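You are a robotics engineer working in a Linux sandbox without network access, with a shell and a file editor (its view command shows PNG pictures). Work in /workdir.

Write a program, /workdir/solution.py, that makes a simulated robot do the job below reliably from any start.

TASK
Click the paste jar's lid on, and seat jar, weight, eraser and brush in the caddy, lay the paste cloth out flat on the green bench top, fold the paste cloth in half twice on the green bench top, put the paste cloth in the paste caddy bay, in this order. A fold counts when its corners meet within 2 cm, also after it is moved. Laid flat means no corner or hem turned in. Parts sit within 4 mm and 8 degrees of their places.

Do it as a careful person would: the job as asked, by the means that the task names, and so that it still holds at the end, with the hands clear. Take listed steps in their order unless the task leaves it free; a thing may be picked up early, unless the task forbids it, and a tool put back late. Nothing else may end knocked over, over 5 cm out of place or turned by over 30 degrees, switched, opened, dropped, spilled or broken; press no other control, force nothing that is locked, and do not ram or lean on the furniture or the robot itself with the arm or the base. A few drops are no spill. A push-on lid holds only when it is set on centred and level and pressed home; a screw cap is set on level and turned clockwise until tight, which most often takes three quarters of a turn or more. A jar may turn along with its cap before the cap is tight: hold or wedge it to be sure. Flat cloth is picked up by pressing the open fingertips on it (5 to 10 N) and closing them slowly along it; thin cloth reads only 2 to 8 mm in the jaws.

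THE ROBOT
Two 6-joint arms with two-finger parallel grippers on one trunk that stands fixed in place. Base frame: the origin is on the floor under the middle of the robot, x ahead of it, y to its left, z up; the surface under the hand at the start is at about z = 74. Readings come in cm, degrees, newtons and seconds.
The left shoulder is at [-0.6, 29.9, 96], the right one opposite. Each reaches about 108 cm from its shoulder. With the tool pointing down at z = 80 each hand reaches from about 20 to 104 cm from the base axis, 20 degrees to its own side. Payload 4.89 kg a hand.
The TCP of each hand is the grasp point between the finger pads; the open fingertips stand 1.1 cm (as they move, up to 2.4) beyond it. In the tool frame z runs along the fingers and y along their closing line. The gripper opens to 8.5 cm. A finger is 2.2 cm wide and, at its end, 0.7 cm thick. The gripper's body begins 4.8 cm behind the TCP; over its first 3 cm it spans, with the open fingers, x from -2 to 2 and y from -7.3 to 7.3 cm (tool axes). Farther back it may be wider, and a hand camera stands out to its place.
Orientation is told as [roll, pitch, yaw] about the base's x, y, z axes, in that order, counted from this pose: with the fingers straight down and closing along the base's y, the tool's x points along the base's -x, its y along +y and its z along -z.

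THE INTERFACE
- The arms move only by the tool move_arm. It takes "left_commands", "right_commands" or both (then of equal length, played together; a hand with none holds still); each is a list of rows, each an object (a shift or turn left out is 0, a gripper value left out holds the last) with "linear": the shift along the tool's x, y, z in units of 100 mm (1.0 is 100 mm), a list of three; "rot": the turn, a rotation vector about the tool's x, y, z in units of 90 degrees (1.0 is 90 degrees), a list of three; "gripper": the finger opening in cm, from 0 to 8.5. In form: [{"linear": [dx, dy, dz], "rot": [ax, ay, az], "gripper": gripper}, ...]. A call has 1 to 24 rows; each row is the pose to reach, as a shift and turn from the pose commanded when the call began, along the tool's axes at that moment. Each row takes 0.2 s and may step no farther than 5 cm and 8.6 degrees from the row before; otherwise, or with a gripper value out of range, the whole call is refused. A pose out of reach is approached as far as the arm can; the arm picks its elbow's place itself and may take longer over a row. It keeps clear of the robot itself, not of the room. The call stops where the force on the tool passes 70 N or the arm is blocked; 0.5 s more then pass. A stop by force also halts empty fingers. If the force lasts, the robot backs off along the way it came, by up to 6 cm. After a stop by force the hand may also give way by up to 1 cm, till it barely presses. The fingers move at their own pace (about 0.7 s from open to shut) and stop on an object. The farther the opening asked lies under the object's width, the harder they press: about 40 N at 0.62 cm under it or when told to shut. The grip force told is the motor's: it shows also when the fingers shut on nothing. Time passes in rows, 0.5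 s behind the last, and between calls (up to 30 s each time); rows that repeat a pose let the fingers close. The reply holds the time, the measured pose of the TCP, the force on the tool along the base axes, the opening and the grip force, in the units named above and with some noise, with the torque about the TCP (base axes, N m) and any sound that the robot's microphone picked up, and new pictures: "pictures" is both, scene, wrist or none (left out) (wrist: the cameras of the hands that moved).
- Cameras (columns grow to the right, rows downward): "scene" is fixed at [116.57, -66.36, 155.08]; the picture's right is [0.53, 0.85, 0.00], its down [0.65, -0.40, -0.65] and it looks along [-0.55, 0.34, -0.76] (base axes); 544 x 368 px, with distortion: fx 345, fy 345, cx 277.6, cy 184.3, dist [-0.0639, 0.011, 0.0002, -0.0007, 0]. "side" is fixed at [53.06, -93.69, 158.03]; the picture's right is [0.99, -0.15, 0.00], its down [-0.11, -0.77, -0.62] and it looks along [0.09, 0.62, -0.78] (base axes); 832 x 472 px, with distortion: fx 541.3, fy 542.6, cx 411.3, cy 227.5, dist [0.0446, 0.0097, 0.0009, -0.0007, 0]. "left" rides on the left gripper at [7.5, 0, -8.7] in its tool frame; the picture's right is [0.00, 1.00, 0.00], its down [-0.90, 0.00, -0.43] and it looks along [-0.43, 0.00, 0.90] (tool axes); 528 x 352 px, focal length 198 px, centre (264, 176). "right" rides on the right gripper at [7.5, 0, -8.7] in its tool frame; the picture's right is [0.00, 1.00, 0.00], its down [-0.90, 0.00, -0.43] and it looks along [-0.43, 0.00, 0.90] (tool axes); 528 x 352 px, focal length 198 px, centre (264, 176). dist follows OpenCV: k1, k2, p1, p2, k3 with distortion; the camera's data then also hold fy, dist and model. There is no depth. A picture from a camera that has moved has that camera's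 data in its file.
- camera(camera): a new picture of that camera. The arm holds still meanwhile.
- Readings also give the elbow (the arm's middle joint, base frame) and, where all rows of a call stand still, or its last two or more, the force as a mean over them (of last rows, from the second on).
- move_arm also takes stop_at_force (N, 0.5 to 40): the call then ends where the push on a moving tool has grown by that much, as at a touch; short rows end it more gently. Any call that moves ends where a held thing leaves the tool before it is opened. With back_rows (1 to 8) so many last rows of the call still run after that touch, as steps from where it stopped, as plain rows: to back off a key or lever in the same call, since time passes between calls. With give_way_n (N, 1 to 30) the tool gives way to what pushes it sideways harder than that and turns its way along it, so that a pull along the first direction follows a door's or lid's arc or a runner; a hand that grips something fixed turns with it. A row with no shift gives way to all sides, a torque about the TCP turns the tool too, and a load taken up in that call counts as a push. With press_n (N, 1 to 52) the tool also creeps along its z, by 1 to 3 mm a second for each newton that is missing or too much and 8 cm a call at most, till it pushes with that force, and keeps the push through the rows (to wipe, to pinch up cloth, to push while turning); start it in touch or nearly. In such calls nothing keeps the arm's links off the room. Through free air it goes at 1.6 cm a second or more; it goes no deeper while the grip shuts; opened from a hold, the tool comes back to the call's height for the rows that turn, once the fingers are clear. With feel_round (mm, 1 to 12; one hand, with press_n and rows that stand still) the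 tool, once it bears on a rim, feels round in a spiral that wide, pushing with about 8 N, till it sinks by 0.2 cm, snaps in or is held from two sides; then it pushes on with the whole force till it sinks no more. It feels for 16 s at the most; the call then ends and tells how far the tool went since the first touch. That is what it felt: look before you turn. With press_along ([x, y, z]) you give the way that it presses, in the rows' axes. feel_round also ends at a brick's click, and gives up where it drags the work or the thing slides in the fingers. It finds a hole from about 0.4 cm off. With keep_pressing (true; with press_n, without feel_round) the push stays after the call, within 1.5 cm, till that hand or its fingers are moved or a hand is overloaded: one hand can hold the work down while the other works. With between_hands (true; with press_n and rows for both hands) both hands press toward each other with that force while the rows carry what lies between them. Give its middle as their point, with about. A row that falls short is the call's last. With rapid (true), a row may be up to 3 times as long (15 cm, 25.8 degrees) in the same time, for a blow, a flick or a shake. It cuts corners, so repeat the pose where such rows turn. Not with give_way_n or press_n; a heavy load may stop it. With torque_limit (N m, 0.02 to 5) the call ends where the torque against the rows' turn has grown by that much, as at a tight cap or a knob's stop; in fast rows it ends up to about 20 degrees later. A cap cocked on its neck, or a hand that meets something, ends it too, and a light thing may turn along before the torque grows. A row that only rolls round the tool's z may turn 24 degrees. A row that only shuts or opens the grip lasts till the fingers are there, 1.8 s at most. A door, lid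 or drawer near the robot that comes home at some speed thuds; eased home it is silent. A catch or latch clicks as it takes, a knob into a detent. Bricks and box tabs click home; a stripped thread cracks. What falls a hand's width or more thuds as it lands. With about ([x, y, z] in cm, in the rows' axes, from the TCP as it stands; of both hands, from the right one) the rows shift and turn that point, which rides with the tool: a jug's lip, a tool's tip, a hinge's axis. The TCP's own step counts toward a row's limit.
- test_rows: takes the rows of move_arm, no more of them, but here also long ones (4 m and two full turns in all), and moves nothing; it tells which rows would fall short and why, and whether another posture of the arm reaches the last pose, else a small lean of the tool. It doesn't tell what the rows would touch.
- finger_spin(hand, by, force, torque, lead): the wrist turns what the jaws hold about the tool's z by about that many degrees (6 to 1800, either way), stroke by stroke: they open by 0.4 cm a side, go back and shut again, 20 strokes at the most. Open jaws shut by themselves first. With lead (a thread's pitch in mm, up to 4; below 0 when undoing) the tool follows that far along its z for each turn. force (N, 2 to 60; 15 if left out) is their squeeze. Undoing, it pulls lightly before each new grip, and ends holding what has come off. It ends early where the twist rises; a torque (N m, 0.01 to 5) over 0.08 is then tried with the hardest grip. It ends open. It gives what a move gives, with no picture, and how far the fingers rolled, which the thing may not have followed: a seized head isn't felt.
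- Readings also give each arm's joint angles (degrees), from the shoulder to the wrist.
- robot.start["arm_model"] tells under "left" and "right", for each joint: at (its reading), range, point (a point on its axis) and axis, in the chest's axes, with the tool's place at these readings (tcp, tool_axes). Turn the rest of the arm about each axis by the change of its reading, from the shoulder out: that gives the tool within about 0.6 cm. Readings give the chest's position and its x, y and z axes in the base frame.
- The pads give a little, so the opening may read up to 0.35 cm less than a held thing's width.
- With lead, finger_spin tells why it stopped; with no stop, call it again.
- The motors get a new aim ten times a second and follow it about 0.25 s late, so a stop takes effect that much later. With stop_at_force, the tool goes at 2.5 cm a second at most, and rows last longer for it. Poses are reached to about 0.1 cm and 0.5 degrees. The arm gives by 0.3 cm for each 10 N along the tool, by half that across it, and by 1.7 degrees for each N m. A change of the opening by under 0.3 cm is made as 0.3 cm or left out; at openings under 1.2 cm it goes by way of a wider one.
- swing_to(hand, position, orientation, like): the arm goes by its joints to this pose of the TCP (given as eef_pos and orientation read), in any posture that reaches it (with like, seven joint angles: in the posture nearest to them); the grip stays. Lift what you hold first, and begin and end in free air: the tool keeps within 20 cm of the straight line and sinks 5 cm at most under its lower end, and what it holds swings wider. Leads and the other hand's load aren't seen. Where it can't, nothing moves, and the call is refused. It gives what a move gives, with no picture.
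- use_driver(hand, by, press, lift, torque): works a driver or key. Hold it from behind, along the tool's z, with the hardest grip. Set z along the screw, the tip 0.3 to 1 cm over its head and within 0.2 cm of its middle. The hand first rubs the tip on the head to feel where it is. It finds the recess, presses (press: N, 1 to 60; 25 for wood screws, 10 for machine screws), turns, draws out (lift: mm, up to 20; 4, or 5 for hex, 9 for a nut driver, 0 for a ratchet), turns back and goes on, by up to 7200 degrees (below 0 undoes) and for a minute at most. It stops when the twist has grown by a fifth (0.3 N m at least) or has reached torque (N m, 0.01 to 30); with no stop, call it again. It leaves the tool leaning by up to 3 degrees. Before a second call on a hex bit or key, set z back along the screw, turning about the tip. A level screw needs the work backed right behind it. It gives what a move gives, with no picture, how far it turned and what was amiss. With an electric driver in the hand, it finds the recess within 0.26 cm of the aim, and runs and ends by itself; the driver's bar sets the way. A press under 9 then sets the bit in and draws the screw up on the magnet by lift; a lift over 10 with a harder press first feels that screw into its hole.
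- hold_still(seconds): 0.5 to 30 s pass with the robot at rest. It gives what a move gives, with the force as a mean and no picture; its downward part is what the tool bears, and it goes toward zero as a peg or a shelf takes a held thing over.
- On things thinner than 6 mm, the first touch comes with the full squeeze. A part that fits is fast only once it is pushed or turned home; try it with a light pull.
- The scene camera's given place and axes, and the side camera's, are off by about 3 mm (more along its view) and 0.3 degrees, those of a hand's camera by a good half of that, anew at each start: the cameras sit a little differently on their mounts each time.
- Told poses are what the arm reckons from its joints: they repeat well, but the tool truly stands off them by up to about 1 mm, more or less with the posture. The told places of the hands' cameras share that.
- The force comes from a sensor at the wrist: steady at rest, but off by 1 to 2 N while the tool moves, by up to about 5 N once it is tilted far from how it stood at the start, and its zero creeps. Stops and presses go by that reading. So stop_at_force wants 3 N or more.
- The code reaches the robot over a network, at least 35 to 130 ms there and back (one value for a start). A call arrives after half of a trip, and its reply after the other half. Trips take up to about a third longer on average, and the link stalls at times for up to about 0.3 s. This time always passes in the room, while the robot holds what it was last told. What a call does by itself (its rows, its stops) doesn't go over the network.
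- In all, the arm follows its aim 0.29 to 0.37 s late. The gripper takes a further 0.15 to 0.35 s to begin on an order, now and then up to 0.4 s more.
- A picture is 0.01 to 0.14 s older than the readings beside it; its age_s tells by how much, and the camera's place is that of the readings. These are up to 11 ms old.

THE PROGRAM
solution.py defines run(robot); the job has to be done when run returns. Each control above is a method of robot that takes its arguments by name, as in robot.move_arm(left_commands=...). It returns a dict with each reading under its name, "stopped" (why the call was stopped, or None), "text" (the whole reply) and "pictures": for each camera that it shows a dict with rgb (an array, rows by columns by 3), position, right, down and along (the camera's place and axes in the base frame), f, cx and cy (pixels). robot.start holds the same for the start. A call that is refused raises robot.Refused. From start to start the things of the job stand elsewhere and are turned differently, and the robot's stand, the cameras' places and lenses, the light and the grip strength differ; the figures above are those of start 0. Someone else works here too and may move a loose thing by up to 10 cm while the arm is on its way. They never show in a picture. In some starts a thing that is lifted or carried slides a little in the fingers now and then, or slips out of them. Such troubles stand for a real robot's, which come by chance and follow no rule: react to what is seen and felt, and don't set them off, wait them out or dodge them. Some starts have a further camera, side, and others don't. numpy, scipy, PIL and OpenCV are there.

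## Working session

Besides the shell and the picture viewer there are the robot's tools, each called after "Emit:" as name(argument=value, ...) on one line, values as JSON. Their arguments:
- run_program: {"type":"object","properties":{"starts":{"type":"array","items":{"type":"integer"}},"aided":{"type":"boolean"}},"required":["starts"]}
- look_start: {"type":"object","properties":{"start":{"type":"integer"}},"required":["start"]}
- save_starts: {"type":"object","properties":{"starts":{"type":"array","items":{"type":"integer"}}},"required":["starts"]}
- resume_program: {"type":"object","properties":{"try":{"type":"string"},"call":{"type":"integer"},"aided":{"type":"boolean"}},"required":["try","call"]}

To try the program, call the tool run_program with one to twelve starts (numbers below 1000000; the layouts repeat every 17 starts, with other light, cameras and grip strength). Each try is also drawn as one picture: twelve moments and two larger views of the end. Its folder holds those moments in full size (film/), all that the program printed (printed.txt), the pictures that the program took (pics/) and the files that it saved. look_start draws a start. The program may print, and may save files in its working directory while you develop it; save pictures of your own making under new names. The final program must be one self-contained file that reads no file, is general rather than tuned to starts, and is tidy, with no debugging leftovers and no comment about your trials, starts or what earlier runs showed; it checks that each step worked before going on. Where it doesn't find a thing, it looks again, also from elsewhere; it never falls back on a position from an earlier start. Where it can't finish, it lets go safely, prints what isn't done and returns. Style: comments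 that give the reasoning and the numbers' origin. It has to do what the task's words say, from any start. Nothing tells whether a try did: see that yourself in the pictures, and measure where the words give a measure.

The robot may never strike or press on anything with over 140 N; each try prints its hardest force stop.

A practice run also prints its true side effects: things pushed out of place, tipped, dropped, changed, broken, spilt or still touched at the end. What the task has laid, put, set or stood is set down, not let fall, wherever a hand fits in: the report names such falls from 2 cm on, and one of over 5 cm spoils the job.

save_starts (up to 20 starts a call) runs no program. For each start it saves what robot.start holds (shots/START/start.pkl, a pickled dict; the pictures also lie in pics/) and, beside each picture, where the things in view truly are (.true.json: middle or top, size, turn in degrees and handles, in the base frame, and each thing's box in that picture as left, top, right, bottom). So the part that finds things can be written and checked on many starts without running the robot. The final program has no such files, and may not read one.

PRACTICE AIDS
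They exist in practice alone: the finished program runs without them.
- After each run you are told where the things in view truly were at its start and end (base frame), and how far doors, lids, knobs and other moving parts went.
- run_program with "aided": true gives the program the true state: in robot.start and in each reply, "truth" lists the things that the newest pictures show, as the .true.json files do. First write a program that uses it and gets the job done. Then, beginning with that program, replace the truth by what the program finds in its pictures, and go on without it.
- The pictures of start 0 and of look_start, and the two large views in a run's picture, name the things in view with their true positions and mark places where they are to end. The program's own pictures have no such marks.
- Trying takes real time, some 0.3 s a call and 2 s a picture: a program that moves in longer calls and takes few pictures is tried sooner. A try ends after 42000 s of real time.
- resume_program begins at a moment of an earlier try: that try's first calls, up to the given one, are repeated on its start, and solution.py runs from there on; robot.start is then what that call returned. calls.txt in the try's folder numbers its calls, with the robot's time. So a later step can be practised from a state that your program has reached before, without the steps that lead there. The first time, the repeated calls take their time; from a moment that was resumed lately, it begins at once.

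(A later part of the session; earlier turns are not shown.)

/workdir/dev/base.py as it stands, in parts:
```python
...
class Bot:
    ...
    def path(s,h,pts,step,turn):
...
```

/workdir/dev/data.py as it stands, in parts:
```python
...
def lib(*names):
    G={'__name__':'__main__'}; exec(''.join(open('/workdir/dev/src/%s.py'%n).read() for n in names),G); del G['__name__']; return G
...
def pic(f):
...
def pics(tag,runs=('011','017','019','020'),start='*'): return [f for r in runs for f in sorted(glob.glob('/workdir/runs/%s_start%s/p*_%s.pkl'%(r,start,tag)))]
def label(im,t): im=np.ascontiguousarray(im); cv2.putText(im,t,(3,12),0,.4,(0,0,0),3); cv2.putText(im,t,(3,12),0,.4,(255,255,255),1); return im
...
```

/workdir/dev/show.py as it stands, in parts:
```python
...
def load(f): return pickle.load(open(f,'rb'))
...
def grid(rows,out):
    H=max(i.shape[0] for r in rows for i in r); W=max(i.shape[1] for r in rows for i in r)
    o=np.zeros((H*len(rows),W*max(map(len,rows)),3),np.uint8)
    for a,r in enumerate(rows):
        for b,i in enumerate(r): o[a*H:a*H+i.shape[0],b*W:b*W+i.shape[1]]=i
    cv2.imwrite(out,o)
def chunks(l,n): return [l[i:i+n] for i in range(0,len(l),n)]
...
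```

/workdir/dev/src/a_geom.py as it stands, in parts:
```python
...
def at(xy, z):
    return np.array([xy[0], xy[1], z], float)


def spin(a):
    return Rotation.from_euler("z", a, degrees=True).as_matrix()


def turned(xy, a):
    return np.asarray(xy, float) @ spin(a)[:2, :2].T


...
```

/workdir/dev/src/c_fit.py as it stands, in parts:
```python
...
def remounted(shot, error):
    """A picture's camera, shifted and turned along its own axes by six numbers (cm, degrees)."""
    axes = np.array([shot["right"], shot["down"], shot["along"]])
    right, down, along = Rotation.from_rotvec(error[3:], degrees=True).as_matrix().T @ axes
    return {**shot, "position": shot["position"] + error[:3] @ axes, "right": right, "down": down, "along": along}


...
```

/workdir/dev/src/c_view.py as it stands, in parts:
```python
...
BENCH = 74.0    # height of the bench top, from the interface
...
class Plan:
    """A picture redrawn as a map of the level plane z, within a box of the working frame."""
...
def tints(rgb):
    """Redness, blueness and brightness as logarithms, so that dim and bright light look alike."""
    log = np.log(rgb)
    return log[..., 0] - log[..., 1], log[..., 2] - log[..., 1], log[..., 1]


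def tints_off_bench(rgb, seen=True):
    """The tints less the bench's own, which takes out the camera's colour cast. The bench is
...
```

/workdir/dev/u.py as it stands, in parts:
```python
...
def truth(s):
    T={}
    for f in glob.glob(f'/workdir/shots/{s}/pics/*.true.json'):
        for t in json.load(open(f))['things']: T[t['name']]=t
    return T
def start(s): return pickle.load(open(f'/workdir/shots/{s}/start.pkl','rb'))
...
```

```bash
cd /workdir; cat dev/data.py dev/show.py dev/u.py dev/t_parts.py dev/t_caddy.py dev/t_cloth.py dev/fake.py dev/dry.py; ls runs | head -100; ls runs/020_start11 | head -80
```

```text
"""pictures with truth in the bench frame (dev only)"""
import sys,glob,pickle,os,numpy as np,cv2
sys.path.insert(0,'/workdir/dev')
from show import grid,chunks
def lib(*names):
    G={'__name__':'__main__'}; exec(''.join(open('/workdir/dev/src/%s.py'%n).read() for n in names),G); del G['__name__']; return G
NAMES={'lid':'jar lid','jar':'paste jar','weight':'brass weight','eraser':'eraser','brush':'paste brush','bay':'paste caddy bay','tray':'drip tray'}
def pic(f):
    p=pickle.load(open(f,'rb')); T=p['truth']; t=T['green bench top']; a=t['yaw']+90; c,s=np.cos(np.radians(a)),np.sin(np.radians(a)); R=np.array([[c,-s,0],[s,c,0],[0,0,1]])
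    o=np.array([*t['top'][:2],0])-R@[39,-49.1,0]
    if '/011_' in f: p['position']=p['position']+[31,0,0]; p['corners']=p['corners']+[31,0,0]
    elif 'frame' in p:
        o2,a2=p['frame']; c,s=np.cos(np.radians(a2)),np.sin(np.radians(a2)); R2=np.array([[c,-s,0],[s,c,0],[0,0,1]])
        p['position']=(o2+R2@p['position']-o)@R
        for k in('right','down','along'): p[k]=(R2@p[k])@R
    p['T']={k:((np.array(T[n].get('centre',T[n].get('top')))-o)@R,T[n]['yaw']-a+90) for k,n in NAMES.items() if n in T}
    p['name']=f.split('runs/')[1].replace('_start','/').replace('.pkl',''); return p
def pics(tag,runs=('011','017','019','020'),start='*'): return [f for r in runs for f in sorted(glob.glob('/workdir/runs/%s_start%s/p*_%s.pkl'%(r,start,tag)))]
def label(im,t): im=np.ascontiguousarray(im); cv2.putText(im,t,(3,12),0,.4,(0,0,0),3); cv2.putText(im,t,(3,12),0,.4,(255,255,255),1); return im
def overlay(G,p,shape,pose,size=(500,400),z=2.5,rows=195,text=''):
    i=cv2.resize(p['rgb'][:,:,::-1],None,fx=z,fy=z,interpolation=cv2.INTER_CUBIC); U=G['project'](p,G['placed'](G['Edges'](p,rows=rows).visible(shape,pose)[0],pose))*z
    for u in U: cv2.circle(i,tuple((u-.5).round().astype(int).tolist()),0 if z<2 else 1,(255,0,0) if len(shape)>200 else (0,0,0),-1)
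    lo=np.clip((U.min(0)+U.max(0))/2-np.array(size)/2,0,np.array(i.shape[1::-1])-size).astype(int) if len(U) else (0,0); return label(i[lo[1]:lo[1]+size[1],lo[0]:lo[0]+size[0]],p.get('name','')+' '+text)
import sys,glob,pickle,os,numpy as np,cv2
sys.path.insert(0,'/workdir/dev')
from u import *
def load(f): return pickle.load(open(f,'rb'))
def tv(f,half=19,res=7,z=74.2,centre=None,marks=True):
    p=load(f); c=p['corners'].mean(0) if centre is None else centre
    xr=(c[0]-half,c[0]+half); yr=(c[1]-half,c[1]+half)
    im=topview(p,np.zeros(2),np.eye(2),xr,yr,z,res,grid=0)
    if marks and 'corners' in p:
        for i,q in enumerate(p['corners']):
            q=p['position']+(q-p['position'])*(z-p['position'][2])/(q[2]-p['position'][2])
            pt=(int((yr[1]-q[1])*res),int((xr[1]-q[0])*res)); cv2.circle(im,pt,2,(0,0,255),-1); cv2.putText(im,str(i),(pt[0]+3,pt[1]),0,.35,(0,0,255),1)
    lab=os.path.basename(os.path.dirname(f)).split('start')[1]+' '+os.path.basename(f)[5:-4]+' %s'%p.get('open','')
    cv2.putText(im,lab,(3,12),0,.4,(0,0,0),3); cv2.putText(im,lab,(3,12),0,.4,(255,255,255),1)
    return im
def grid(rows,out):
    H=max(i.shape[0] for r in rows for i in r); W=max(i.shape[1] for r in rows for i in r)
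    o=np.zeros((H*len(rows),W*max(map(len,rows)),3),np.uint8)
    for a,r in enumerate(rows):
        for b,i in enumerate(r): o[a*H:a*H+i.shape[0],b*W:b*W+i.shape[1]]=i
    cv2.imwrite(out,o)
def chunks(l,n): return [l[i:i+n] for i in range(0,len(l),n)]
def runs(n): return sorted(glob.glob('/workdir/runs/%03d_start*'%n),key=lambda d:int(d.split('start')[1].split('_')[0]))
def strip(n,tags,out='/workdir/dev/m1.png',half=18,res=5,only=None,cols=None,last=True):
    rows=[]
    for d in runs(n):
        if only and int(d.split('start')[1]) not in only: continue
        fs=[f for f in sorted(glob.glob(d+'/p*.pkl')) if any(f.endswith('_%s.pkl'%t) for t in tags)]
        if fs: rows.append([tv(f,half=half,res=res) for f in fs][:cols])
    grid(rows,out)
def seq(ns,out='/workdir/dev/m1.png',tags='abcdef',top=('fold2','bay','abort')):
    rows=[]
    for d in sum([runs(n) for n in ns],[]):
        r=[]
        for f in sorted(glob.glob(d+'/p*.pkl')):
            t=f.split('_')[-1][:-4]
            if t in top: r.append(tv(f,half=13,res=10))
            elif t in list(tags):
                p=load(f); c=project(p,p['corners'].mean(0)+[0,0,2]).astype(int); c=np.clip(c,[100,87],[428,265]); im=p['rgb'][:,:,::-1].copy()
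                r.append(cv2.resize(im[c[1]-87:c[1]+87,c[0]-100:c[0]+100][::-1,::-1],(299,260),interpolation=cv2.INTER_CUBIC))
        if r: rows.append(r)
    grid(rows,out)
def zoom(n,idx=(2,3),half=50,size=260,out='/workdir/dev/m1.png',tags=('a',)):
    rows=[]
    for d in runs(n):
        r=[]
        for f in sorted(glob.glob(d+'/p*.pkl')):
            if f.split('_')[-1][:-4] not in tags: continue
            p=load(f); c=project(p,p['corners'][list(idx)].mean(0)).astype(int); c=np.clip(c,[half,half],[528-half,352-half]); im=p['rgb'][:,:,::-1].copy()
            im=cv2.resize(im[c[1]-half:c[1]+half,c[0]-half:c[0]+half],(size,size),interpolation=cv2.INTER_CUBIC)
            for i in range(4): cv2.circle(im,tuple(((project(p,p['corners'][i])-c+half)*size/2/half).astype(int).tolist()),2,[(0,0,255),(255,0,0),(0,0,255),(255,0,0)][i],-1)
            r.append(im[::-1,::-1])
        rows.append(r)
    grid(rows,out)
import json,glob,pickle,numpy as np,cv2
def truth(s):
    T={}
    for f in glob.glob(f'/workdir/shots/{s}/pics/*.true.json'):
        for t in json.load(open(f))['things']: T[t['name']]=t
    return T
def start(s): return pickle.load(open(f'/workdir/shots/{s}/start.pkl','rb'))
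def loadpic(path):
    p=json.load(open(path[:-4]+'.json')); p={k:(np.array(v) if isinstance(v,list) else v) for k,v in p.items()}
    p['rgb']=cv2.imread(path)[:,:,::-1].copy(); return p
def project(p,X):
    d=np.asarray(X,float)-p['position']; z=d@p['along']; z=np.where(z>1e-3,z,1e-3); x=d@p['right']/z; y=d@p['down']/z
    if 'dist' in p:
        k1,k2,p1,p2,k3=p['dist']; r=np.minimum(x*x+y*y,4); g=1+k1*r+k2*r*r+k3*r**3
        x,y=x*g+2*p1*x*y+p2*(r+2*x*x),y*g+p1*(r+2*y*y)+2*p2*x*y
    return np.stack([p['f']*x+p['cx'],p.get('fy',p['f'])*y+p['cy']],-1)
def bayframe(T):
    b=T['paste caddy bay']; a=np.radians(b['yaw']+90); R=np.array([[np.cos(a),-np.sin(a)],[np.sin(a),np.cos(a)]])
    return np.array(b['top'][:2]),R
def topview(p,o,R,xr,yr,z,res,grid=10):
    xs=np.arange(xr[1],xr[0],-1/res); ys=np.arange(yr[1],yr[0],-1/res)
    X,Y=np.meshgrid(xs,ys,indexing='ij'); P=np.stack([X,Y],-1)@R.T+o
    uv=project(p,np.concatenate([P,np.full(X.shape+(1,),z)],-1)).astype(np.float32)
    im=cv2.remap(p['rgb'][:,:,::-1].copy(),uv[...,0]-.5,uv[...,1]-.5,cv2.INTER_CUBIC)
    if grid:
        for x in np.arange(np.ceil(xr[0]/grid)*grid,xr[1],grid):
            r=int(round((xr[1]-x)*res)); cv2.putText(im,'%g'%x,(0,r),0,.4,(0,0,255),1)
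            for y in np.arange(np.ceil(yr[0]/grid)*grid,yr[1],grid):
                c=int(round((yr[1]-y)*res)); cv2.drawMarker(im,(c,r),(0,0,255),cv2.MARKER_CROSS,5)
        for y in np.arange(np.ceil(yr[0]/grid)*grid,yr[1],grid):
            c=int(round((yr[1]-y)*res)); cv2.putText(im,'%g'%y,(c,12),0,.4,(0,0,255),1)
    return im
import sys,time; sys.path.insert(0,'dev')
from data import *
G=lib('a_geom','c_view','c_fit','d_things'); globals().update(G); np.set_printoptions(legacy='1.25',suppress=True)
S=(0,1,2,3,4,5,8,9,10,11,12,13); PT={'lid':LID,'jar':OPEN_JAR,'weight':WEIGHT,'eraser':ERASER,'brush':BRUSH}; HZ={'lid':.6,'jar':2.4,'weight':2.15,'eraser':1.4,'brush':.65}
def get(tag,runs=('011',)): return [remounted(pic(f),np.load('/tmp/err_%d.npy'%s)) for s in S for f in pics(tag,runs,s)]
def err(p,n,pose,own=False):
    c,a=p['T'][n]; d=pose[:3]-c+[0,0,HZ[n]]
    if own: d[:2]=turned(d[:2],-bearing(p['along']))
    return [*d,wrap(pose[3]-a,180 if n=='eraser' else 360) if n in('eraser','brush') else 0]
if __name__=='__main__':
  for tag in ('strip','over'):
    for n,part in PT.items():
        if tag!='strip' and n=='jar': part=JAR
        R=[];Q=[];miss=[];t=time.time(); Ps=get(tag if tag=='strip' else tag+'_'+n,('011','019'))
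        for p in Ps:
            c,a=p['T'][n]; u=project(p,c)
            if tag=='held':
                if c[2]<78.5: continue
                pose,q=fit(p,part.shape,np.array([c[0]+.2,c[1]-.1,c[2]-HZ[n]+.1,a]),.8,4 if part.turns else 0,.5,340); part.share=[q]
            else: part.share=[0]; pose=Sight(p).find(part)
            if pose is None:
                if 25<u[0]<503 and 20<u[1]<180: miss.append((p['name'][4:],u.round().tolist(),part.share))
                continue
            e=err(p,n,pose,True)
            if norm(e[:2])>.6 or abs(e[3])>5: miss.append((p['name'][4:],'WRONG',np.round(e,1).tolist(),part.share))
            else: R.append(e); Q.append([part.share[-1],part.share[-2] if len(part.share)>1 else 0])
        print(tag,n,len(R),'mean',np.mean(R,0).round(2),'sd',np.std(R,0).round(2),'q',round(np.min(Q,0)[0],2),np.max(Q,0)[1],miss[:5],round((time.time()-t)/len(Ps),2))
import sys,time; sys.path.insert(0,'dev')
from data import *
G=lib('a_geom','c_view','c_fit','d_things'); globals().update(G)
allr=[]; V_='-v' in sys.argv; M=[]
for s in (0,1,2,3,4,5,8,9,10,11,12,13):
    P=[pic(f) for f in pics('caddy',['011'],s)+pics('strip',['011'],s)[1:]]; t=time.time()
    pose,q,err=calibrate(P[:3],CADDY,np.array([31.5,.4,74,1])); V=[Edges(remounted(p,err)) for p in P]
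    F2=[fit(remounted(p,err),CADDY,pose,.3,1) for p in P]
    M.append([*(pose[[0,1,3]]-[31,0,0]),q,*err,*np.ptp([f[0] for f in F2],axis=0)[[0,1,3]]])
    if V_: print(s,np.round(M[-1],2).tolist(),round(time.time()-t,1))
    np.save('/tmp/err_%d.npy'%s,err)
    for v in V:
        part,n,tg,w=v.matches(CADDY,pose,3.5); X=placed(part,pose); m=((tg-project(v.shot,X))*n).sum(1); o=np.pad(turned(part[:,3:5],pose[3]-90),((0,0),(0,1)))
        k=((project(v.shot,X+.01*o)-project(v.shot,X))*n).sum(1)/.01
        allr+= [(tuple(a.round(3)),b/c,d) for a,b,c,d in zip(part,m,k,w)]
print('mean',np.mean(M,0).round(2)); print('std ',np.std(M,0).round(2))
D={}
for a,b,w in allr:
    x,y,z,tx,ty,f=a
    key=('jar',) if np.hypot(x-6.8,y+13.97)<2.8 and z==2 else ('wt',) if np.hypot(x+7.1,y+13.97)<2.3 and z==2 else (z,'x' if abs(ty)>.9 else 'y',x if abs(ty)>.9 else y)
    if key[0] in('jar','wt'): key+=(int((bearing([ty,-tx])+45)%360//90)*90,)
    D.setdefault(key,[]).append((b,w))
for k,v in D.items():
    v=np.array(v); g=v[:,1]>.4; print(*k,'f%.1f'%g.mean(),'%.3f'%np.median(v[g,0]),'(%.2f)'%np.subtract(*np.percentile(v[g,0],[75,25])),end=' | ')
p=pic(pics('strip',['011'],4)[1]); p=remounted(p,np.load('/tmp/err_4.npy')); im=[]
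for p in (p,remounted(pic(pics('caddy',['011'],4)[0]),np.load('/tmp/err_4.npy'))):
    pose=fit(p,CADDY,np.array([31,0,74,0.]),1,2)[0]; i=cv2.resize(p['rgb'][:,:,::-1],None,fx=3,fy=3,interpolation=cv2.INTER_CUBIC); U=project(p,placed(Edges(p).visible(CADDY,pose)[0],pose))*3
    for u in U: cv2.circle(i,tuple((u-.5).round().astype(int).tolist()),1,(255,0,0),-1)
    lo=np.maximum(U.min(0)-20,0).astype(int); im.append(i[lo[1]:lo[1]+600,lo[0]:lo[0]+700])
grid([im],'dev/m1.png')
from show import *
exec(open('/workdir/dev/src/a_geom.py').read()+open('/workdir/dev/src/c_view.py').read())
def draw(p,pl,masks,lab,pts=(),k=1):
    im=np.clip(pl.rgb[...,::-1],0,255).astype(np.uint8).copy()
    for m in masks: im[m^ndimage.binary_erosion(m)]=(200,0,0)
    for q in pts: cv2.circle(im,tuple(((np.array(q[:2])-pl.low)*pl.scale)[::-1].round().astype(int).tolist()),2,(0,0,255),-1)
    im=im[::-1,::-1].copy(); cv2.putText(im,lab,(3,12),0,.4,(0,0,0),1); return cv2.resize(im,None,fx=k,fy=k,interpolation=cv2.INTER_AREA)
if __name__=='__main__':
    ims=[]
    for d in runs(11):
        for f in sorted(glob.glob(d+'/p*.pkl')):
            if f.split('_')[-1][:-4] not in('laid','shoved','relaid','fold1','f1half'): continue
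            p=load(f); c=p['corners'].mean(0); pl=Plan(p,(-37,c[1]-22),(3,c[1]+22),74.2); m=cloth_mask(pl)
            ims.append(draw(p,pl,[m],d.split('start')[1],quadrilateral(pl.outline(m)) if m.any() else [],.9))
    grid(chunks(ims,8),'m1.png')
"""kinematic stand-in for the robot, to catch crashes and reach faults before a real run"""
import sys,numpy as np,copy; sys.path.insert(0,'/workdir/dev')
import u
from scipy.spatial.transform import Rotation as Rot
D=np.diag([-1.,1,-1])
class Fake:
    def __init__(s,n):
        s.start=u.start(n); T=u.truth(n)
        if 'drip tray' not in T: o,R=u.bayframe(T); T['drip tray']={'name':'drip tray','centre':list(o+R@[0,-35])+[75],'yaw':T['paste caddy bay']['yaw']}
        s.start['truth']=list(T.values()); s.o=dict(s.start); s.hook=None
    def move_arm(s,**k):
        H=[h for h in('left','right') if k.get(h+'_commands')]; P={h:(np.array(s.o[h+'_eef_pos']),Rot.from_euler('xyz',s.o[h+'_orientation'],degrees=True).as_matrix()@D) for h in H}
        n=len(k[H[0]+'_commands']); f=.4 if 'stop_at_force' in k and np.linalg.norm(k[H[0]+'_commands'][-1].get('linear',[0]))>.2 else 1
        for i in range(n):
            for h in H:
                p,R=P[h]; r=k[h+'_commands'][i]
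                s.o[h+'_eef_pos']=p+R@np.array(r.get('linear',[0,0,0]))*10*f
                s.o[h+'_orientation']=Rot.from_matrix(R@Rot.from_rotvec(np.array(r.get('rot',[0,0,0]))*np.pi/2).as_matrix()@D).as_euler('xyz',degrees=True)
                if 'gripper' in r: s.o[h+'_grip_width']=max(r['gripper'],.3)
            if s.hook:
                for h in H: s.hook(h)
        s.o['time']+=.2*n+.5
        return dict(s.o)
    def camera(s,camera): return dict(s.o)
import os,sys; sys.path.insert(0,'/workdir/dev')
from fake import *
import kin
for n in [int(a) for a in sys.argv[1:]] or (0,4,9,1,10,11):
    os.makedirs('/tmp/x_start%d'%n,exist_ok=True); os.chdir('/tmp/x_start%d'%n); G={}; exec(open('/workdir/solution.py').read(),G); G['DRY']=True
    r=Fake(n); r.o['stopped']=None; r.o['text']=''; r.o['pictures']={c:dict(r.start['pictures']['left']) for c in('left','right','scene')}
    b=G['Dev'](r); G['Trouble']=type('T',(Exception,),{}); mv=r.move_arm; W={}
    def move_arm(**k):
        o=mv(**k); o['stopped']='x' if 'stop_at_force' in k else None; return o
    r.move_arm=move_arm
    def hook(h):
        b.last.update(r.o); p,R=b.pose(h); K={q:kin.links(b.shoulder(q),q,*b.pose(q)) for q in('left','right')}; k=K[h]
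        link=(k['W']-k['W2'])/10; roll=np.degrees(np.arctan2(link@R[:,1],-link@R[:,0])); g=kin.gaps(K['left'],K['right'])[0]
        low=min([q[2] for m,q in k.items() if m in('W1','W2','W','C') and q[0]>-6]+[99])
        for name,v,bad in(('span',k['L'],k['L']>80.8),('short',-k['L'],k['L']<18),('roll',abs(roll),abs(roll)>165),('gap',-g[0],g[0]<13),('low',-low,low<81),('wall',k['W1'][1],k['W1'][1]>10)):
            if bad and v>W.get((b.tag,h,name),[-999])[0]: W[b.tag,h,name]=(round(v,1),p.round().tolist(),g[1:] if name=='gap' else '')
    r.hook=hook; G['job'](b,G['STARTS'].index(n)); print(n,b.shoulder('left')[:2].round(),b.shoulder('right')[:2].round(),'time',round(r.o['time']),'calls',b.ncall)
    for k,v in W.items(): print('  ',*k,*v)
002_start0
003_start0
003_start12
003_start4
003_start8
004_start106
004_start123
004_start140
004_start157
004_start174
004_start191
004_start21
004_start38
004_start4
004_start55
004_start72
004_start89
005_start191
006_start106
006_start123
006_start140
006_start157
006_start174
006_start191
006_start21
006_start38
006_start4
006_start55
006_start72
006_start89
007_start106
007_start123
007_start140
007_start174
007_start21
007_start4
007_start55
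007_start72
007_start89
008_start0
008_start1
008_start10
008_start11
008_start12
008_start13
008_start19
008_start2
008_start3
008_start4
008_start5
008_start8
009_start123
009_start140
009_start174
009_start21
009_start4
009_start55
009_start72
009_start89
010_start1
010_start10
010_start11
010_start18
010_start19
010_start2
010_start20
010_start27
010_start28
010_start3
011_start0
011_start1
011_start10
011_start11
011_start12
011_start13
011_start2
011_start3
011_start4
011_start5
011_start8
011_start9
012_start11
013_start11
014_start11
015_start11
016_start11
017_start0
017_start1
017_start10
017_start11
017_start12
017_start13
017_start2
017_start3
017_start4
017_start5
017_start8
017_start9
018_start0
018_start11
calls.txt
film
film.png
log.txt
p001_tray.pkl
p002_laid.pkl
p003_out.pkl
p004_bite.pkl
p005_hang.pkl
p006_relaid.pkl
p007_out.pkl
p008_bite.pkl
p009_half.pkl
p010_half.pkl
p011_down.pkl
p012_fold1.pkl
p013_out2.pkl
p014_bite.pkl
p015_peak.pkl
p016_peak.pkl
p017_arc.pkl
p018_arcend.pkl
p019_fold2.pkl
p020_out3.pkl
p021_bite.pkl
p022_hang.pkl
p023_down.pkl
p024_bay.pkl
pics
printed.txt
solution.py
```

View /workdir/start0/pics/000_scene.png

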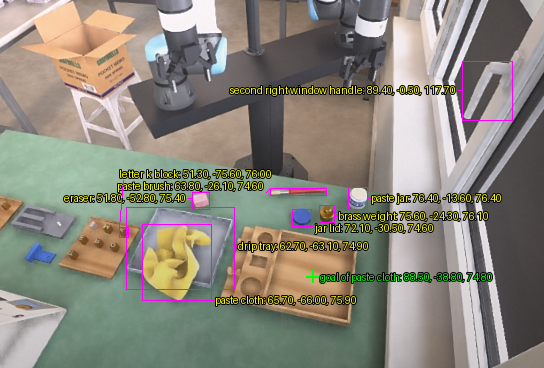

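```bash
cd /workdir; cat > /tmp/a.py <<'E'
import sys; sys.path.insert(0,'dev')
from data import *
import u
ims=[]
for s in range(17):
    st=u.start(s); p=st['pictures']['scene']; T=u.truth(s); b=T['paste caddy bay']
    print(s,list(st['pictures']),np.round(p['position']).tolist(),round(p['f']),p['rgb'].shape[:2],'bay',b['top'],b['yaw'], 'L',st['left_eef_pos'],'R',st['right_eef_pos'])
    ims.append(label(cv2.resize(p['rgb'][:,:,::-1],(408,276),interpolation=cv2.INTER_AREA),str(s)))
grid(chunks(ims,4),'dev/m1.png')
E
python /tmp/a.py
```

```text
0 ['scene', 'right', 'left', 'side'] [117.0, -66.0, 155.0] 345 (368, 544) bay [88.5, -38.8, 74.8] -135.0 L [56.1, -0.79, 100.2] R [39.25, -44.49, 105.79]
1 ['scene', 'right', 'left', 'side'] [115.0, -8.0, 161.0] 420 (368, 544) bay [90.0, 40.1, 74.8] -90.0 L [54.81, 48.5, 98.78] R [55.91, -4.13, 105.76]
2 ['scene', 'right', 'left', 'side'] [126.0, -33.0, 145.0] 465 (368, 544) bay [90.0, 40.1, 74.8] -90.0 L [53.6, 47.34, 99.55] R [54.35, -13.76, 102.13]
3 ['scene', 'right', 'left', 'side'] [137.0, -68.0, 162.0] 471 (368, 544) bay [90.0, 40.1, 74.8] -90.0 L [65.43, 37.5, 108.31] R [59.97, -16.65, 100.66]
4 ['scene', 'right', 'left', 'side'] [112.0, -74.0, 161.0] 376 (368, 544) bay [95.5, -31.7, 74.8] -135.0 L [56.02, -0.46, 102.53] R [41.33, -56.82, 98.05]
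5 ['scene', 'right', 'left', 'side'] [75.0, -106.0, 148.0] 445 (368, 544) bay [88.5, -38.8, 74.8] -135.0 L [55.98, -2.94, 102.73] R [33.87, -51.53, 100.22]
6 ['scene', 'right', 'left', 'side'] [40.0, -109.0, 137.0] 471 (368, 544) bay [95.5, -31.7, 74.8] -135.0 L [56.02, -2.43, 101.53] R [42.56, -53.16, 104.76]
7 ['scene', 'right', 'left', 'side'] [87.0, -105.0, 141.0] 471 (368, 544) bay [99.1, -28.2, 74.8] -135.0 L [55.49, -8.0, 102.96] R [45.29, -48.55, 102.31]
8 ['scene', 'right', 'left', 'side'] [77.0, -101.0, 148.0] 471 (368, 544) bay [95.5, -31.7, 74.8] -135.0 L [56.04, -0.29, 101.84] R [49.34, -52.49, 100.59]
9 ['scene', 'right', 'left', 'side'] [98.0, -80.0, 165.0] 391 (368, 544) bay [92.0, -35.3, 74.8] -135.0 L [56.01, -2.81, 102.9] R [47.45, -64.28, 105.68]
10 ['scene', 'right', 'left', 'side'] [132.0, 47.0, 158.0] 353 (368, 544) bay [90.0, 50.1, 74.8] -90.0 L [48.81, 55.15, 106.39] R [55.71, -6.01, 103.62]
11 ['scene', 'right', 'left', 'side'] [139.0, 38.0, 154.0] 363 (368, 544) bay [95.0, 45.1, 74.8] -90.0 L [61.01, 47.11, 104.89] R [55.83, -4.85, 104.92]
12 ['scene', 'right', 'left', 'side'] [117.0, -43.0, 161.0] 320 (368, 544) bay [88.5, -38.8, 74.8] -135.0 L [55.99, -0.99, 99.82] R [50.53, -52.54, 106.29]
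13 ['scene', 'right', 'left', 'side'] [69.0, -115.0, 140.0] 471 (368, 544) bay [95.5, -31.7, 74.8] -135.0 L [55.99, -3.05, 107.56] R [36.93, -54.76, 99.41]
14 ['scene', 'right', 'left', 'side'] [84.0, -86.0, 158.0] 384 (368, 544) bay [88.5, -38.8, 74.8] -135.0 L [64.4, -1.06, 100.6] R [40.23, -46.6, 108.18]
15 ['scene', 'right', 'left', 'side'] [120.0, -72.0, 162.0] 471 (368, 544) bay [90.0, 40.1, 74.8] -90.0 L [55.45, 42.88, 106.59] R [55.85, -4.7, 105.94]
16 ['scene', 'right', 'left', 'side'] [80.0, -87.0, 159.0] 386 (368, 544) bay [95.5, -31.7, 74.8] -135.0 L [55.64, -6.61, 108.66] R [39.37, -45.04, 99.66]
```

View /workdir/dev/m1.png

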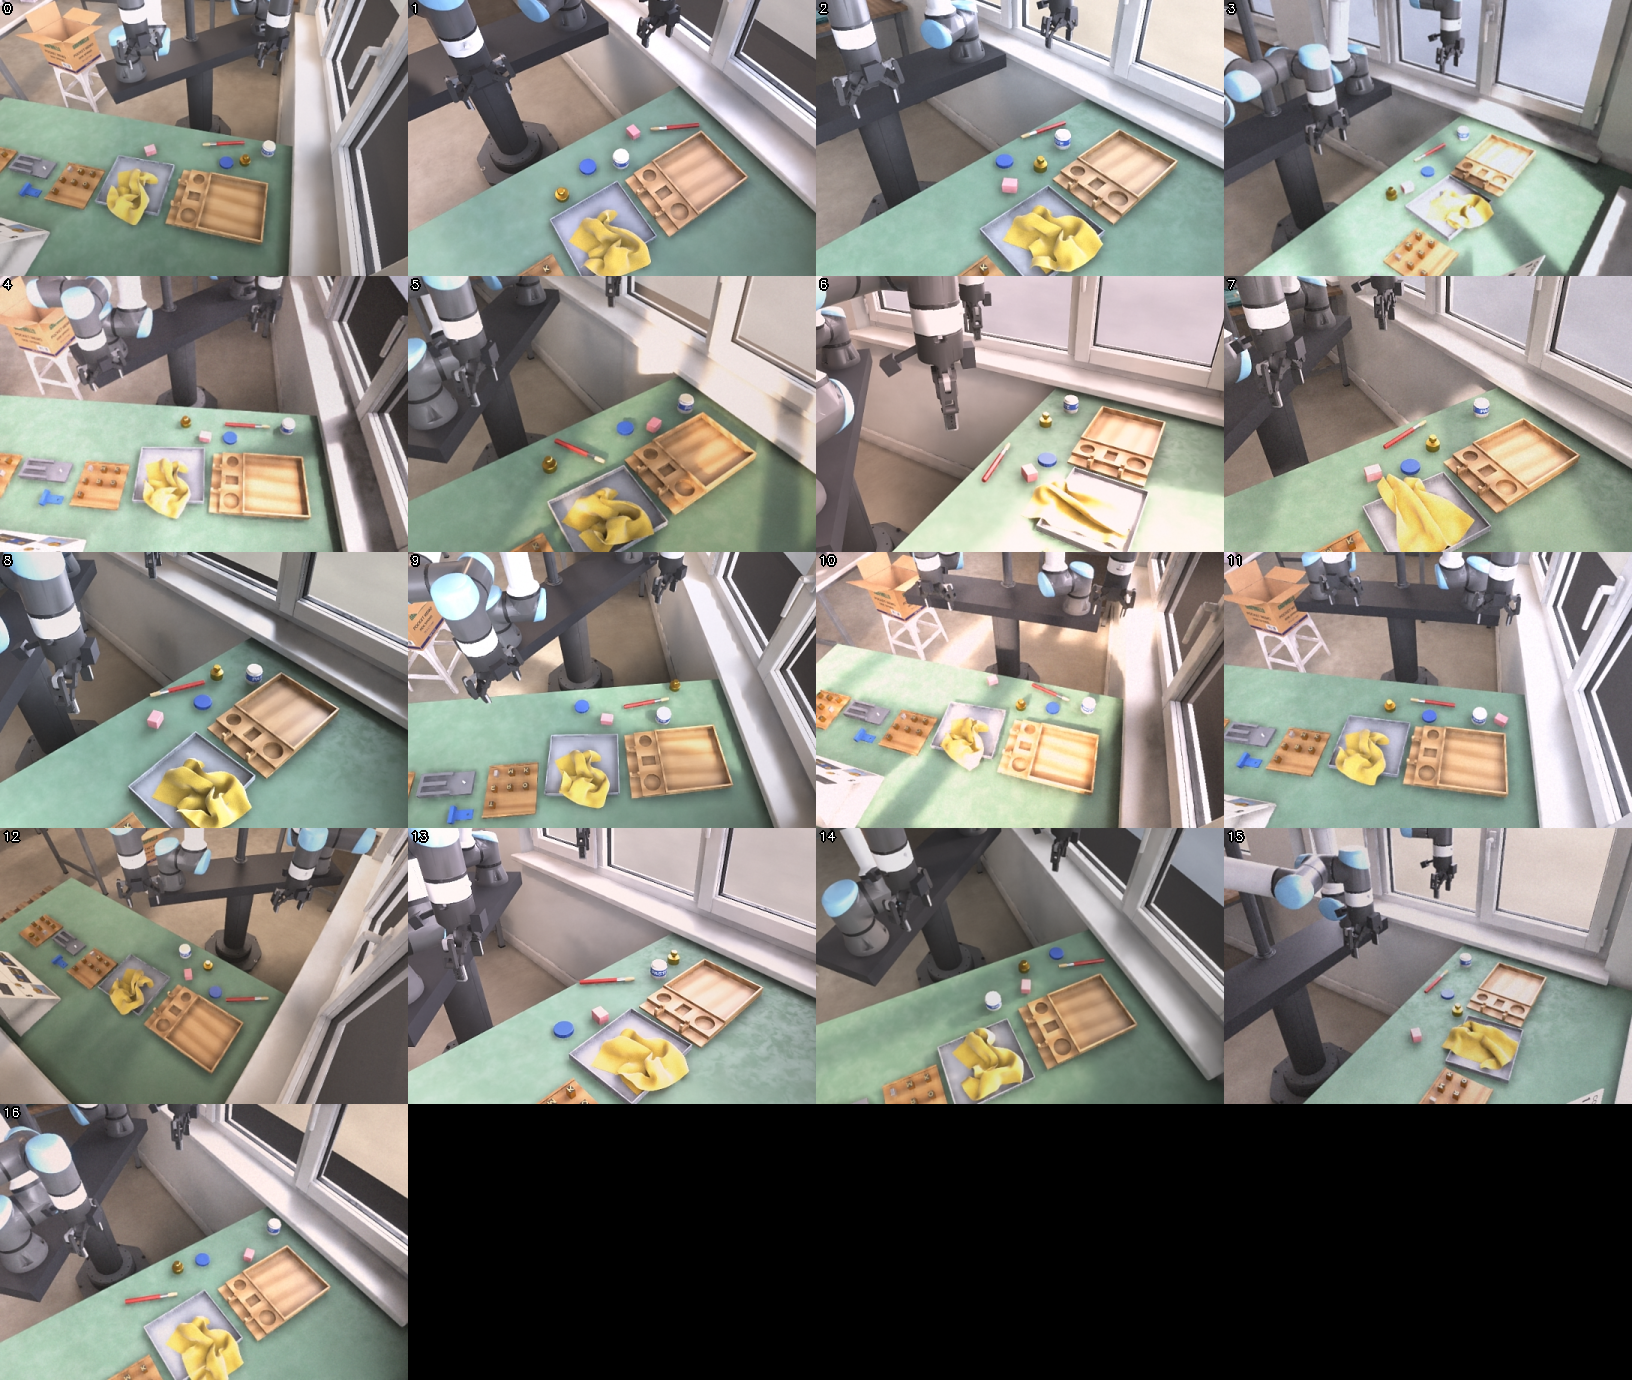

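```bash
cd /workdir
cat > /tmp/new.py <<'E'


def find_caddy(shot):
    """The caddy's pose in a fixed camera's picture and the share of its edges found. A wooden
    oblong of its size with other colours around it is a first guess; the edges decide."""
    plan = Plan(shot, (30, -100), (140, 100), BENCH + 1.5, 1)
    red, blue, _ = tints_off_bench(plan.rgb, plan.seen)
    wood = np.float32(plan.seen & (red > 0.5 * np.percentile(red[plan.seen], 97)) & (blue > -0.35))
    grid, guesses = np.moveaxis(np.mgrid[-24:25, -24:25], 0, -1), []
    for turn in range(-90, 90, 4):
        outside = (np.abs(turned(grid, -turn)) - [10.6, 15.5]).max(-1)
        body, rim = outside < 0, (outside > 1) & (outside < 4)
        scores = cv2.filter2D(wood, -1, body / body.sum() - rim / rim.sum(), borderType=cv2.BORDER_CONSTANT)
        middle = plan.low + np.unravel_index(scores.argmax(), scores.shape)
        guesses.append((scores.max(), [*middle + turned([0, 5.15], turn), BENCH, turn]))
    guesses.sort(key=lambda guess: -guess[0])
    fits = [fit(shot, CADDY, np.array(guess), 2.5, 4, rows=1000) for _, guess in guesses[:8:2]]
    return max(fits, key=lambda found: found[1])


def front_edge(shot, low, high, rows=1000):
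    """Points of the bench's front edge within a box: going outward, the green ends there."""
    plan = Plan(shot, low, high, BENCH, 5, rows)
    red, blue, light = tints(ndimage.gaussian_filter(plan.rgb, (1, 4, 0)))
    step = ndimage.gaussian_filter1d(light - 3 * red, 1.5, 0, order=1)
    step[~ndimage.binary_erosion(plan.seen, iterations=4)] = 0
    columns = np.flatnonzero(step.max(0) > 0.02)
    return np.stack([plan.x[step.argmax(0)[columns], 0], plan.y[0, columns]], -1)
E
cat > /tmp/a.py <<'E'
import sys,time; sys.path.insert(0,'dev')
from data import *
import u
G=lib('a_geom','c_view','c_fit','d_things'); exec(open('/tmp/new.py').read(),G); globals().update(G); np.set_printoptions(legacy='1.25',suppress=True)
for cam in('scene','side'):
  for s in range(17):
    st=u.start(s); p=dict(st['pictures'][cam]); T=u.truth(s); b=T['paste caddy bay']; t=time.time()
    for k in('position','right','down','along'): p[k]=np.array(p[k])
    pose,q=find_caddy(p); R=spin(pose[3]); p['position']=(p['position']-at(pose,0))@R
    for k in('right','down','along'): p[k]=p[k]@R
    E=front_edge(p,(-45,-60),(-15,10))
    print(cam,s,(pose-[*b['top'][:2],74,b['yaw']+90]).round(1),round(q,2),round(time.time()-t,1),len(E),np.percentile(E[:,0],[25,50,75]).round(1) if len(E) else '')
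E
python /tmp/a.py
```

```text
scene 0 [ 0.   0.  -0.   0.4] 0.74 0.6 342 [-31.8 -31.6 -31.6]
scene 1 [ 0.5 -0.   0.  -0.2] 0.78 0.6 342 [-32.2 -32.  -32. ]
scene 2 [ 0.2  0.2 -0.   0. ] 0.78 1.0 342 [-31.8 -31.8 -31.8]
scene 3 [ 0.2  0.1  0.  -0.3] 0.67 0.6 342 [-32.2 -32.1 -32. ]
scene 4 [ 0.1 -0.2 -0.  -0.1] 0.81 0.6 342 [-32.2 -32.2 -32. ]
scene 5 [ 0.5 -0.1  0.  -0.1] 0.67 0.7 342 [-31.8 -31.8 -31.8]
scene 6 [-1.  -0.3 -0.   0.2] 0.77 0.7 342 [-31.6 -31.6 -31.6]
scene 7 [-0.2  0.4 -0.   0.1] 0.71 0.8 342 [-31.6 -31.6 -31.2]
scene 8 [ 0.  -0.   0.  -0.2] 0.74 0.8 342 [-32. -32. -32.]
scene 9 [-0.   0.3  0.  -0.1] 0.77 0.7 342 [-32.2 -32.2 -32. ]
scene 10 [-0.1  0.4 -0.  -0.1] 0.69 0.7 342 [-31.8 -31.8 -31.6]
scene 11 [ 0.6  0.2  0.  -0.3] 0.87 0.7 342 [-32.  -32.  -31.8]
scene 12 [ 0.   0.1  0.  -0.2] 0.73 0.7 342 [-31.8 -31.6 -31.6]
scene 13 [-0.2  0.5  0.   0.2] 0.72 0.7 342 [-32.  -32.  -31.8]
scene 14 [0.2 0.3 0.  0.1] 0.84 0.6 342 [-32. -32. -32.]
scene 15 [ 0.1 -0.3 -0.   0. ] 0.64 0.7 342 [-31.8 -31.8 -31.8]
scene 16 [ 0.3 -0.2 -0.   0.1] 0.73 0.7 342 [-32.  -31.8 -31.8]
side 0 [ 0.1 -0.3 -0.  -0.1] 0.87 0.8 342 [-32.  -31.8 -31.8]
side 1 [ 0.1  0.4  0.  -0. ] 0.81 0.7 342 [-32.  -31.8 -31.6]
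side 2 [ 0.3 -0.1  0.  -0.1] 0.79 0.7 300 [-32. -32. -32.]
side 3 [ 0.5 -0.3 -0.  -0.1] 0.71 0.7 342 [-32.  -31.8 -31.8]
side 4 [-0.1 -0.2 -0.  -0. ] 0.84 0.8 342 [-32. -32. -30.]
side 5 [-0.1 -0.4 -0.  -0.1] 0.78 0.7 342 [-32.  -31.8 -31.8]
side 6 [ 0.3 -0.6 -0.   0.1] 0.86 0.9 342 [-31.8 -31.6 -31.6]
side 7 [ 0.1 -0.9 -0.  -0.2] 0.78 0.7 342 [-31.8 -31.8 -31. ]
side 8 [ 0.5  0.  -0.   0.2] 0.72 0.8 335 [-34.  -33.4 -25.1]
side 9 [ 0.4  0.2 -0.   0.1] 0.69 0.7 286 [-32.2 -32.  -22. ]
side 10 [-0.1  0.1 -0.  -0.2] 0.73 0.7 342 [-32. -32. -32.]
side 11 [-0.2 -0.6 -0.   0. ] 0.77 0.8 299 [-31.8 -31.6 -31.6]
side 12 [-0.3  0.  -0.  -0.1] 0.87 0.8 342 [-32.  -32.  -31.8]
side 13 [-0.2  0.3  0.   0. ] 0.96 0.8 342 [-32.2 -32.2 -32. ]
side 14 [0.4 0.3 0.  0.1] 0.8 0.7 342 [-32. -32. -32.]
side 15 [-0.  -0.2 -0.   0. ] 0.97 0.8 342 [-32.  -31.8 -31.8]
side 16 [-0.   0.2  0.   0. ] 0.8 0.8 342 [-32.  -32.  -31.8]
```

```bash
cd /workdir; cat > /tmp/a.py <<'E'
import sys,time; sys.path.insert(0,'dev')
from data import *
import u
G=lib('a_geom','c_view','c_fit','d_things'); exec(open('/tmp/new.py').read(),G); globals().update(G); np.set_printoptions(legacy='1.25',suppress=True)
print(u.truth(0)['green bench top']); print(u.truth(0)['drip tray']); print(u.truth(0)['paste cloth'])
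ims=[]
for s in (0,1,4,5,8,10,11,13):
    for f in pics('strip',['011'],s)+pics('over_brush',['011'],s)[:1]:
        p=remounted(pic(f),np.load('/tmp/err_%d.npy'%s)); y=p['position'][1]
        E=front_edge(p,(-4,y-20),(4,min(y+20,15)),195)
        print(p['name'],p['position'].round(1),len(E),np.percentile(E[:,0],[10,25,50,75,90]).round(1) if len(E) else '')
        if len(ims)<12:
            pl=Plan(p,(-5,y-10),(5,y+10),74,20); im=np.uint8(pl.rgb.clip(0,255))[::-1,::-1,::-1].copy(); im[100,::8]=(0,0,255); ims.append(label(im,p['name']))
grid(chunks(ims,3),'dev/m1.png')
E
python /tmp/a.py
```

```text
{'name': 'green bench top', 'top': [59.4, -79.2, 74.0], 'size': [142.0, 78.0], 'yaw': -135.0}
{'name': 'drip tray', 'centre': [62.7, -63.1, 74.9], 'size': [22.6, 20.0, 1.8], 'yaw': -133.0, 'tilt': 0, 'foot_top_z': [74.0, 75.8], 'box': [0, 158, 15, 200]}
{'name': 'paste cloth', 'centre': [65.7, -66.0, 75.9], 'corners': [[54.5, -67.3, 74.5], [67.4, -74.9, 75.6], [76.8, -70.0, 75.4], [65.2, -55.9, 74.5]], 'top_z': 79.1, 'own_corners': [[66.5, -56.8, 74.5], [54.5, -67.3, 74.5], [59.5, -71.2, 76.0], [73.5, -69.7, 74.1]], 'lies_open': 0.38}
011/0/p001_strip [  6.1 -32.2 106.8] 133 [-1. -1. -1. -1. -1.]
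011/0/p002_strip [  7.4  -6.  106.9] 118 [-1.2 -1.2 -1.  -1.   2.9]
011/0/p018_over_brush [  6.8 -15.5  93.8] 88 [-1. -1. -1. -1. -1.]
011/1/p001_strip [  5.9 -28.3 106.3] 147 [-1.  -1.  -1.  -1.  -0.9]
011/1/p002_strip [  5.7  -2.4 106.2] 179 [-0.8 -0.8 -0.8 -0.8 -0.6]
011/1/p018_over_brush [ 9.7 -1.2 93.2] 77 [-1.  -1.  -1.  -1.  -0.8]
011/4/p001_strip [  6.5 -33.2 106.9] 125 [-1. -1. -1. -1. -1.]
011/4/p002_strip [  7.7  -6.5 107. ] 122 [-1. -1. -1. -1. -1.]
011/4/p018_over_brush [  7.  -16.1  94. ] 81 [-1.2 -1.2 -1.2 -1.2 -1. ]
011/5/p001_strip [  6.1 -32.4 106.9] 132 [-1. -1. -1. -1. -1.]
011/5/p002_strip [  7.5  -5.9 106.7] 120 [-1. -1. -1. -1. -1.]
011/5/p018_over_brush [  3.5 -32.7  93.6] 112 [-1. -1. -1. -1. -1.]
011/8/p001_strip [  6.5 -33.3 106.6] 123 [-1. -1. -1. -1. -1.]
011/8/p002_strip [  7.5  -6.3 106.6] 123 [-1. -1. -1. -1. -1.]
011/8/p018_over_brush [  0.1 -23.7  93.4] 88 [-1. -1. -1. -1. -1.]
011/10/p001_strip [  5.4 -29.3 106.9] 192 [-1.2 -1.2 -1.  -1.  -1. ]
011/10/p002_strip [  5.7  -3.5 107. ] 173 [-1.2 -1.  -1.  -0.8  2.6]
011/10/p018_over_brush [  1.9 -17.5  94. ] 87 [-1.  -1.  -1.   2.4  2.8]
011/11/p001_strip [  5.6 -29.1 106.6] 175 [-1.  -1.  -1.  -1.  -0.8]
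011/11/p002_strip [  5.6  -3.  106.7] 154 [-1.  -1.  -1.  -1.  -0.8]
011/11/p018_over_brush [  8.5 -23.5  93.7] 80 [-1. -1. -1. -1. -1.]
011/13/p001_strip [  6.5 -33.2 106.8] 126 [-1.  -1.  -1.  -1.   1.3]
011/13/p002_strip [  7.8  -6.6 107. ] 122 [-1.  -1.  -1.  -1.  -0.8]
011/13/p018_over_brush [  0.9 -25.2  93.8] 109 [-1.  -1.  -1.  -1.   1.6]
```

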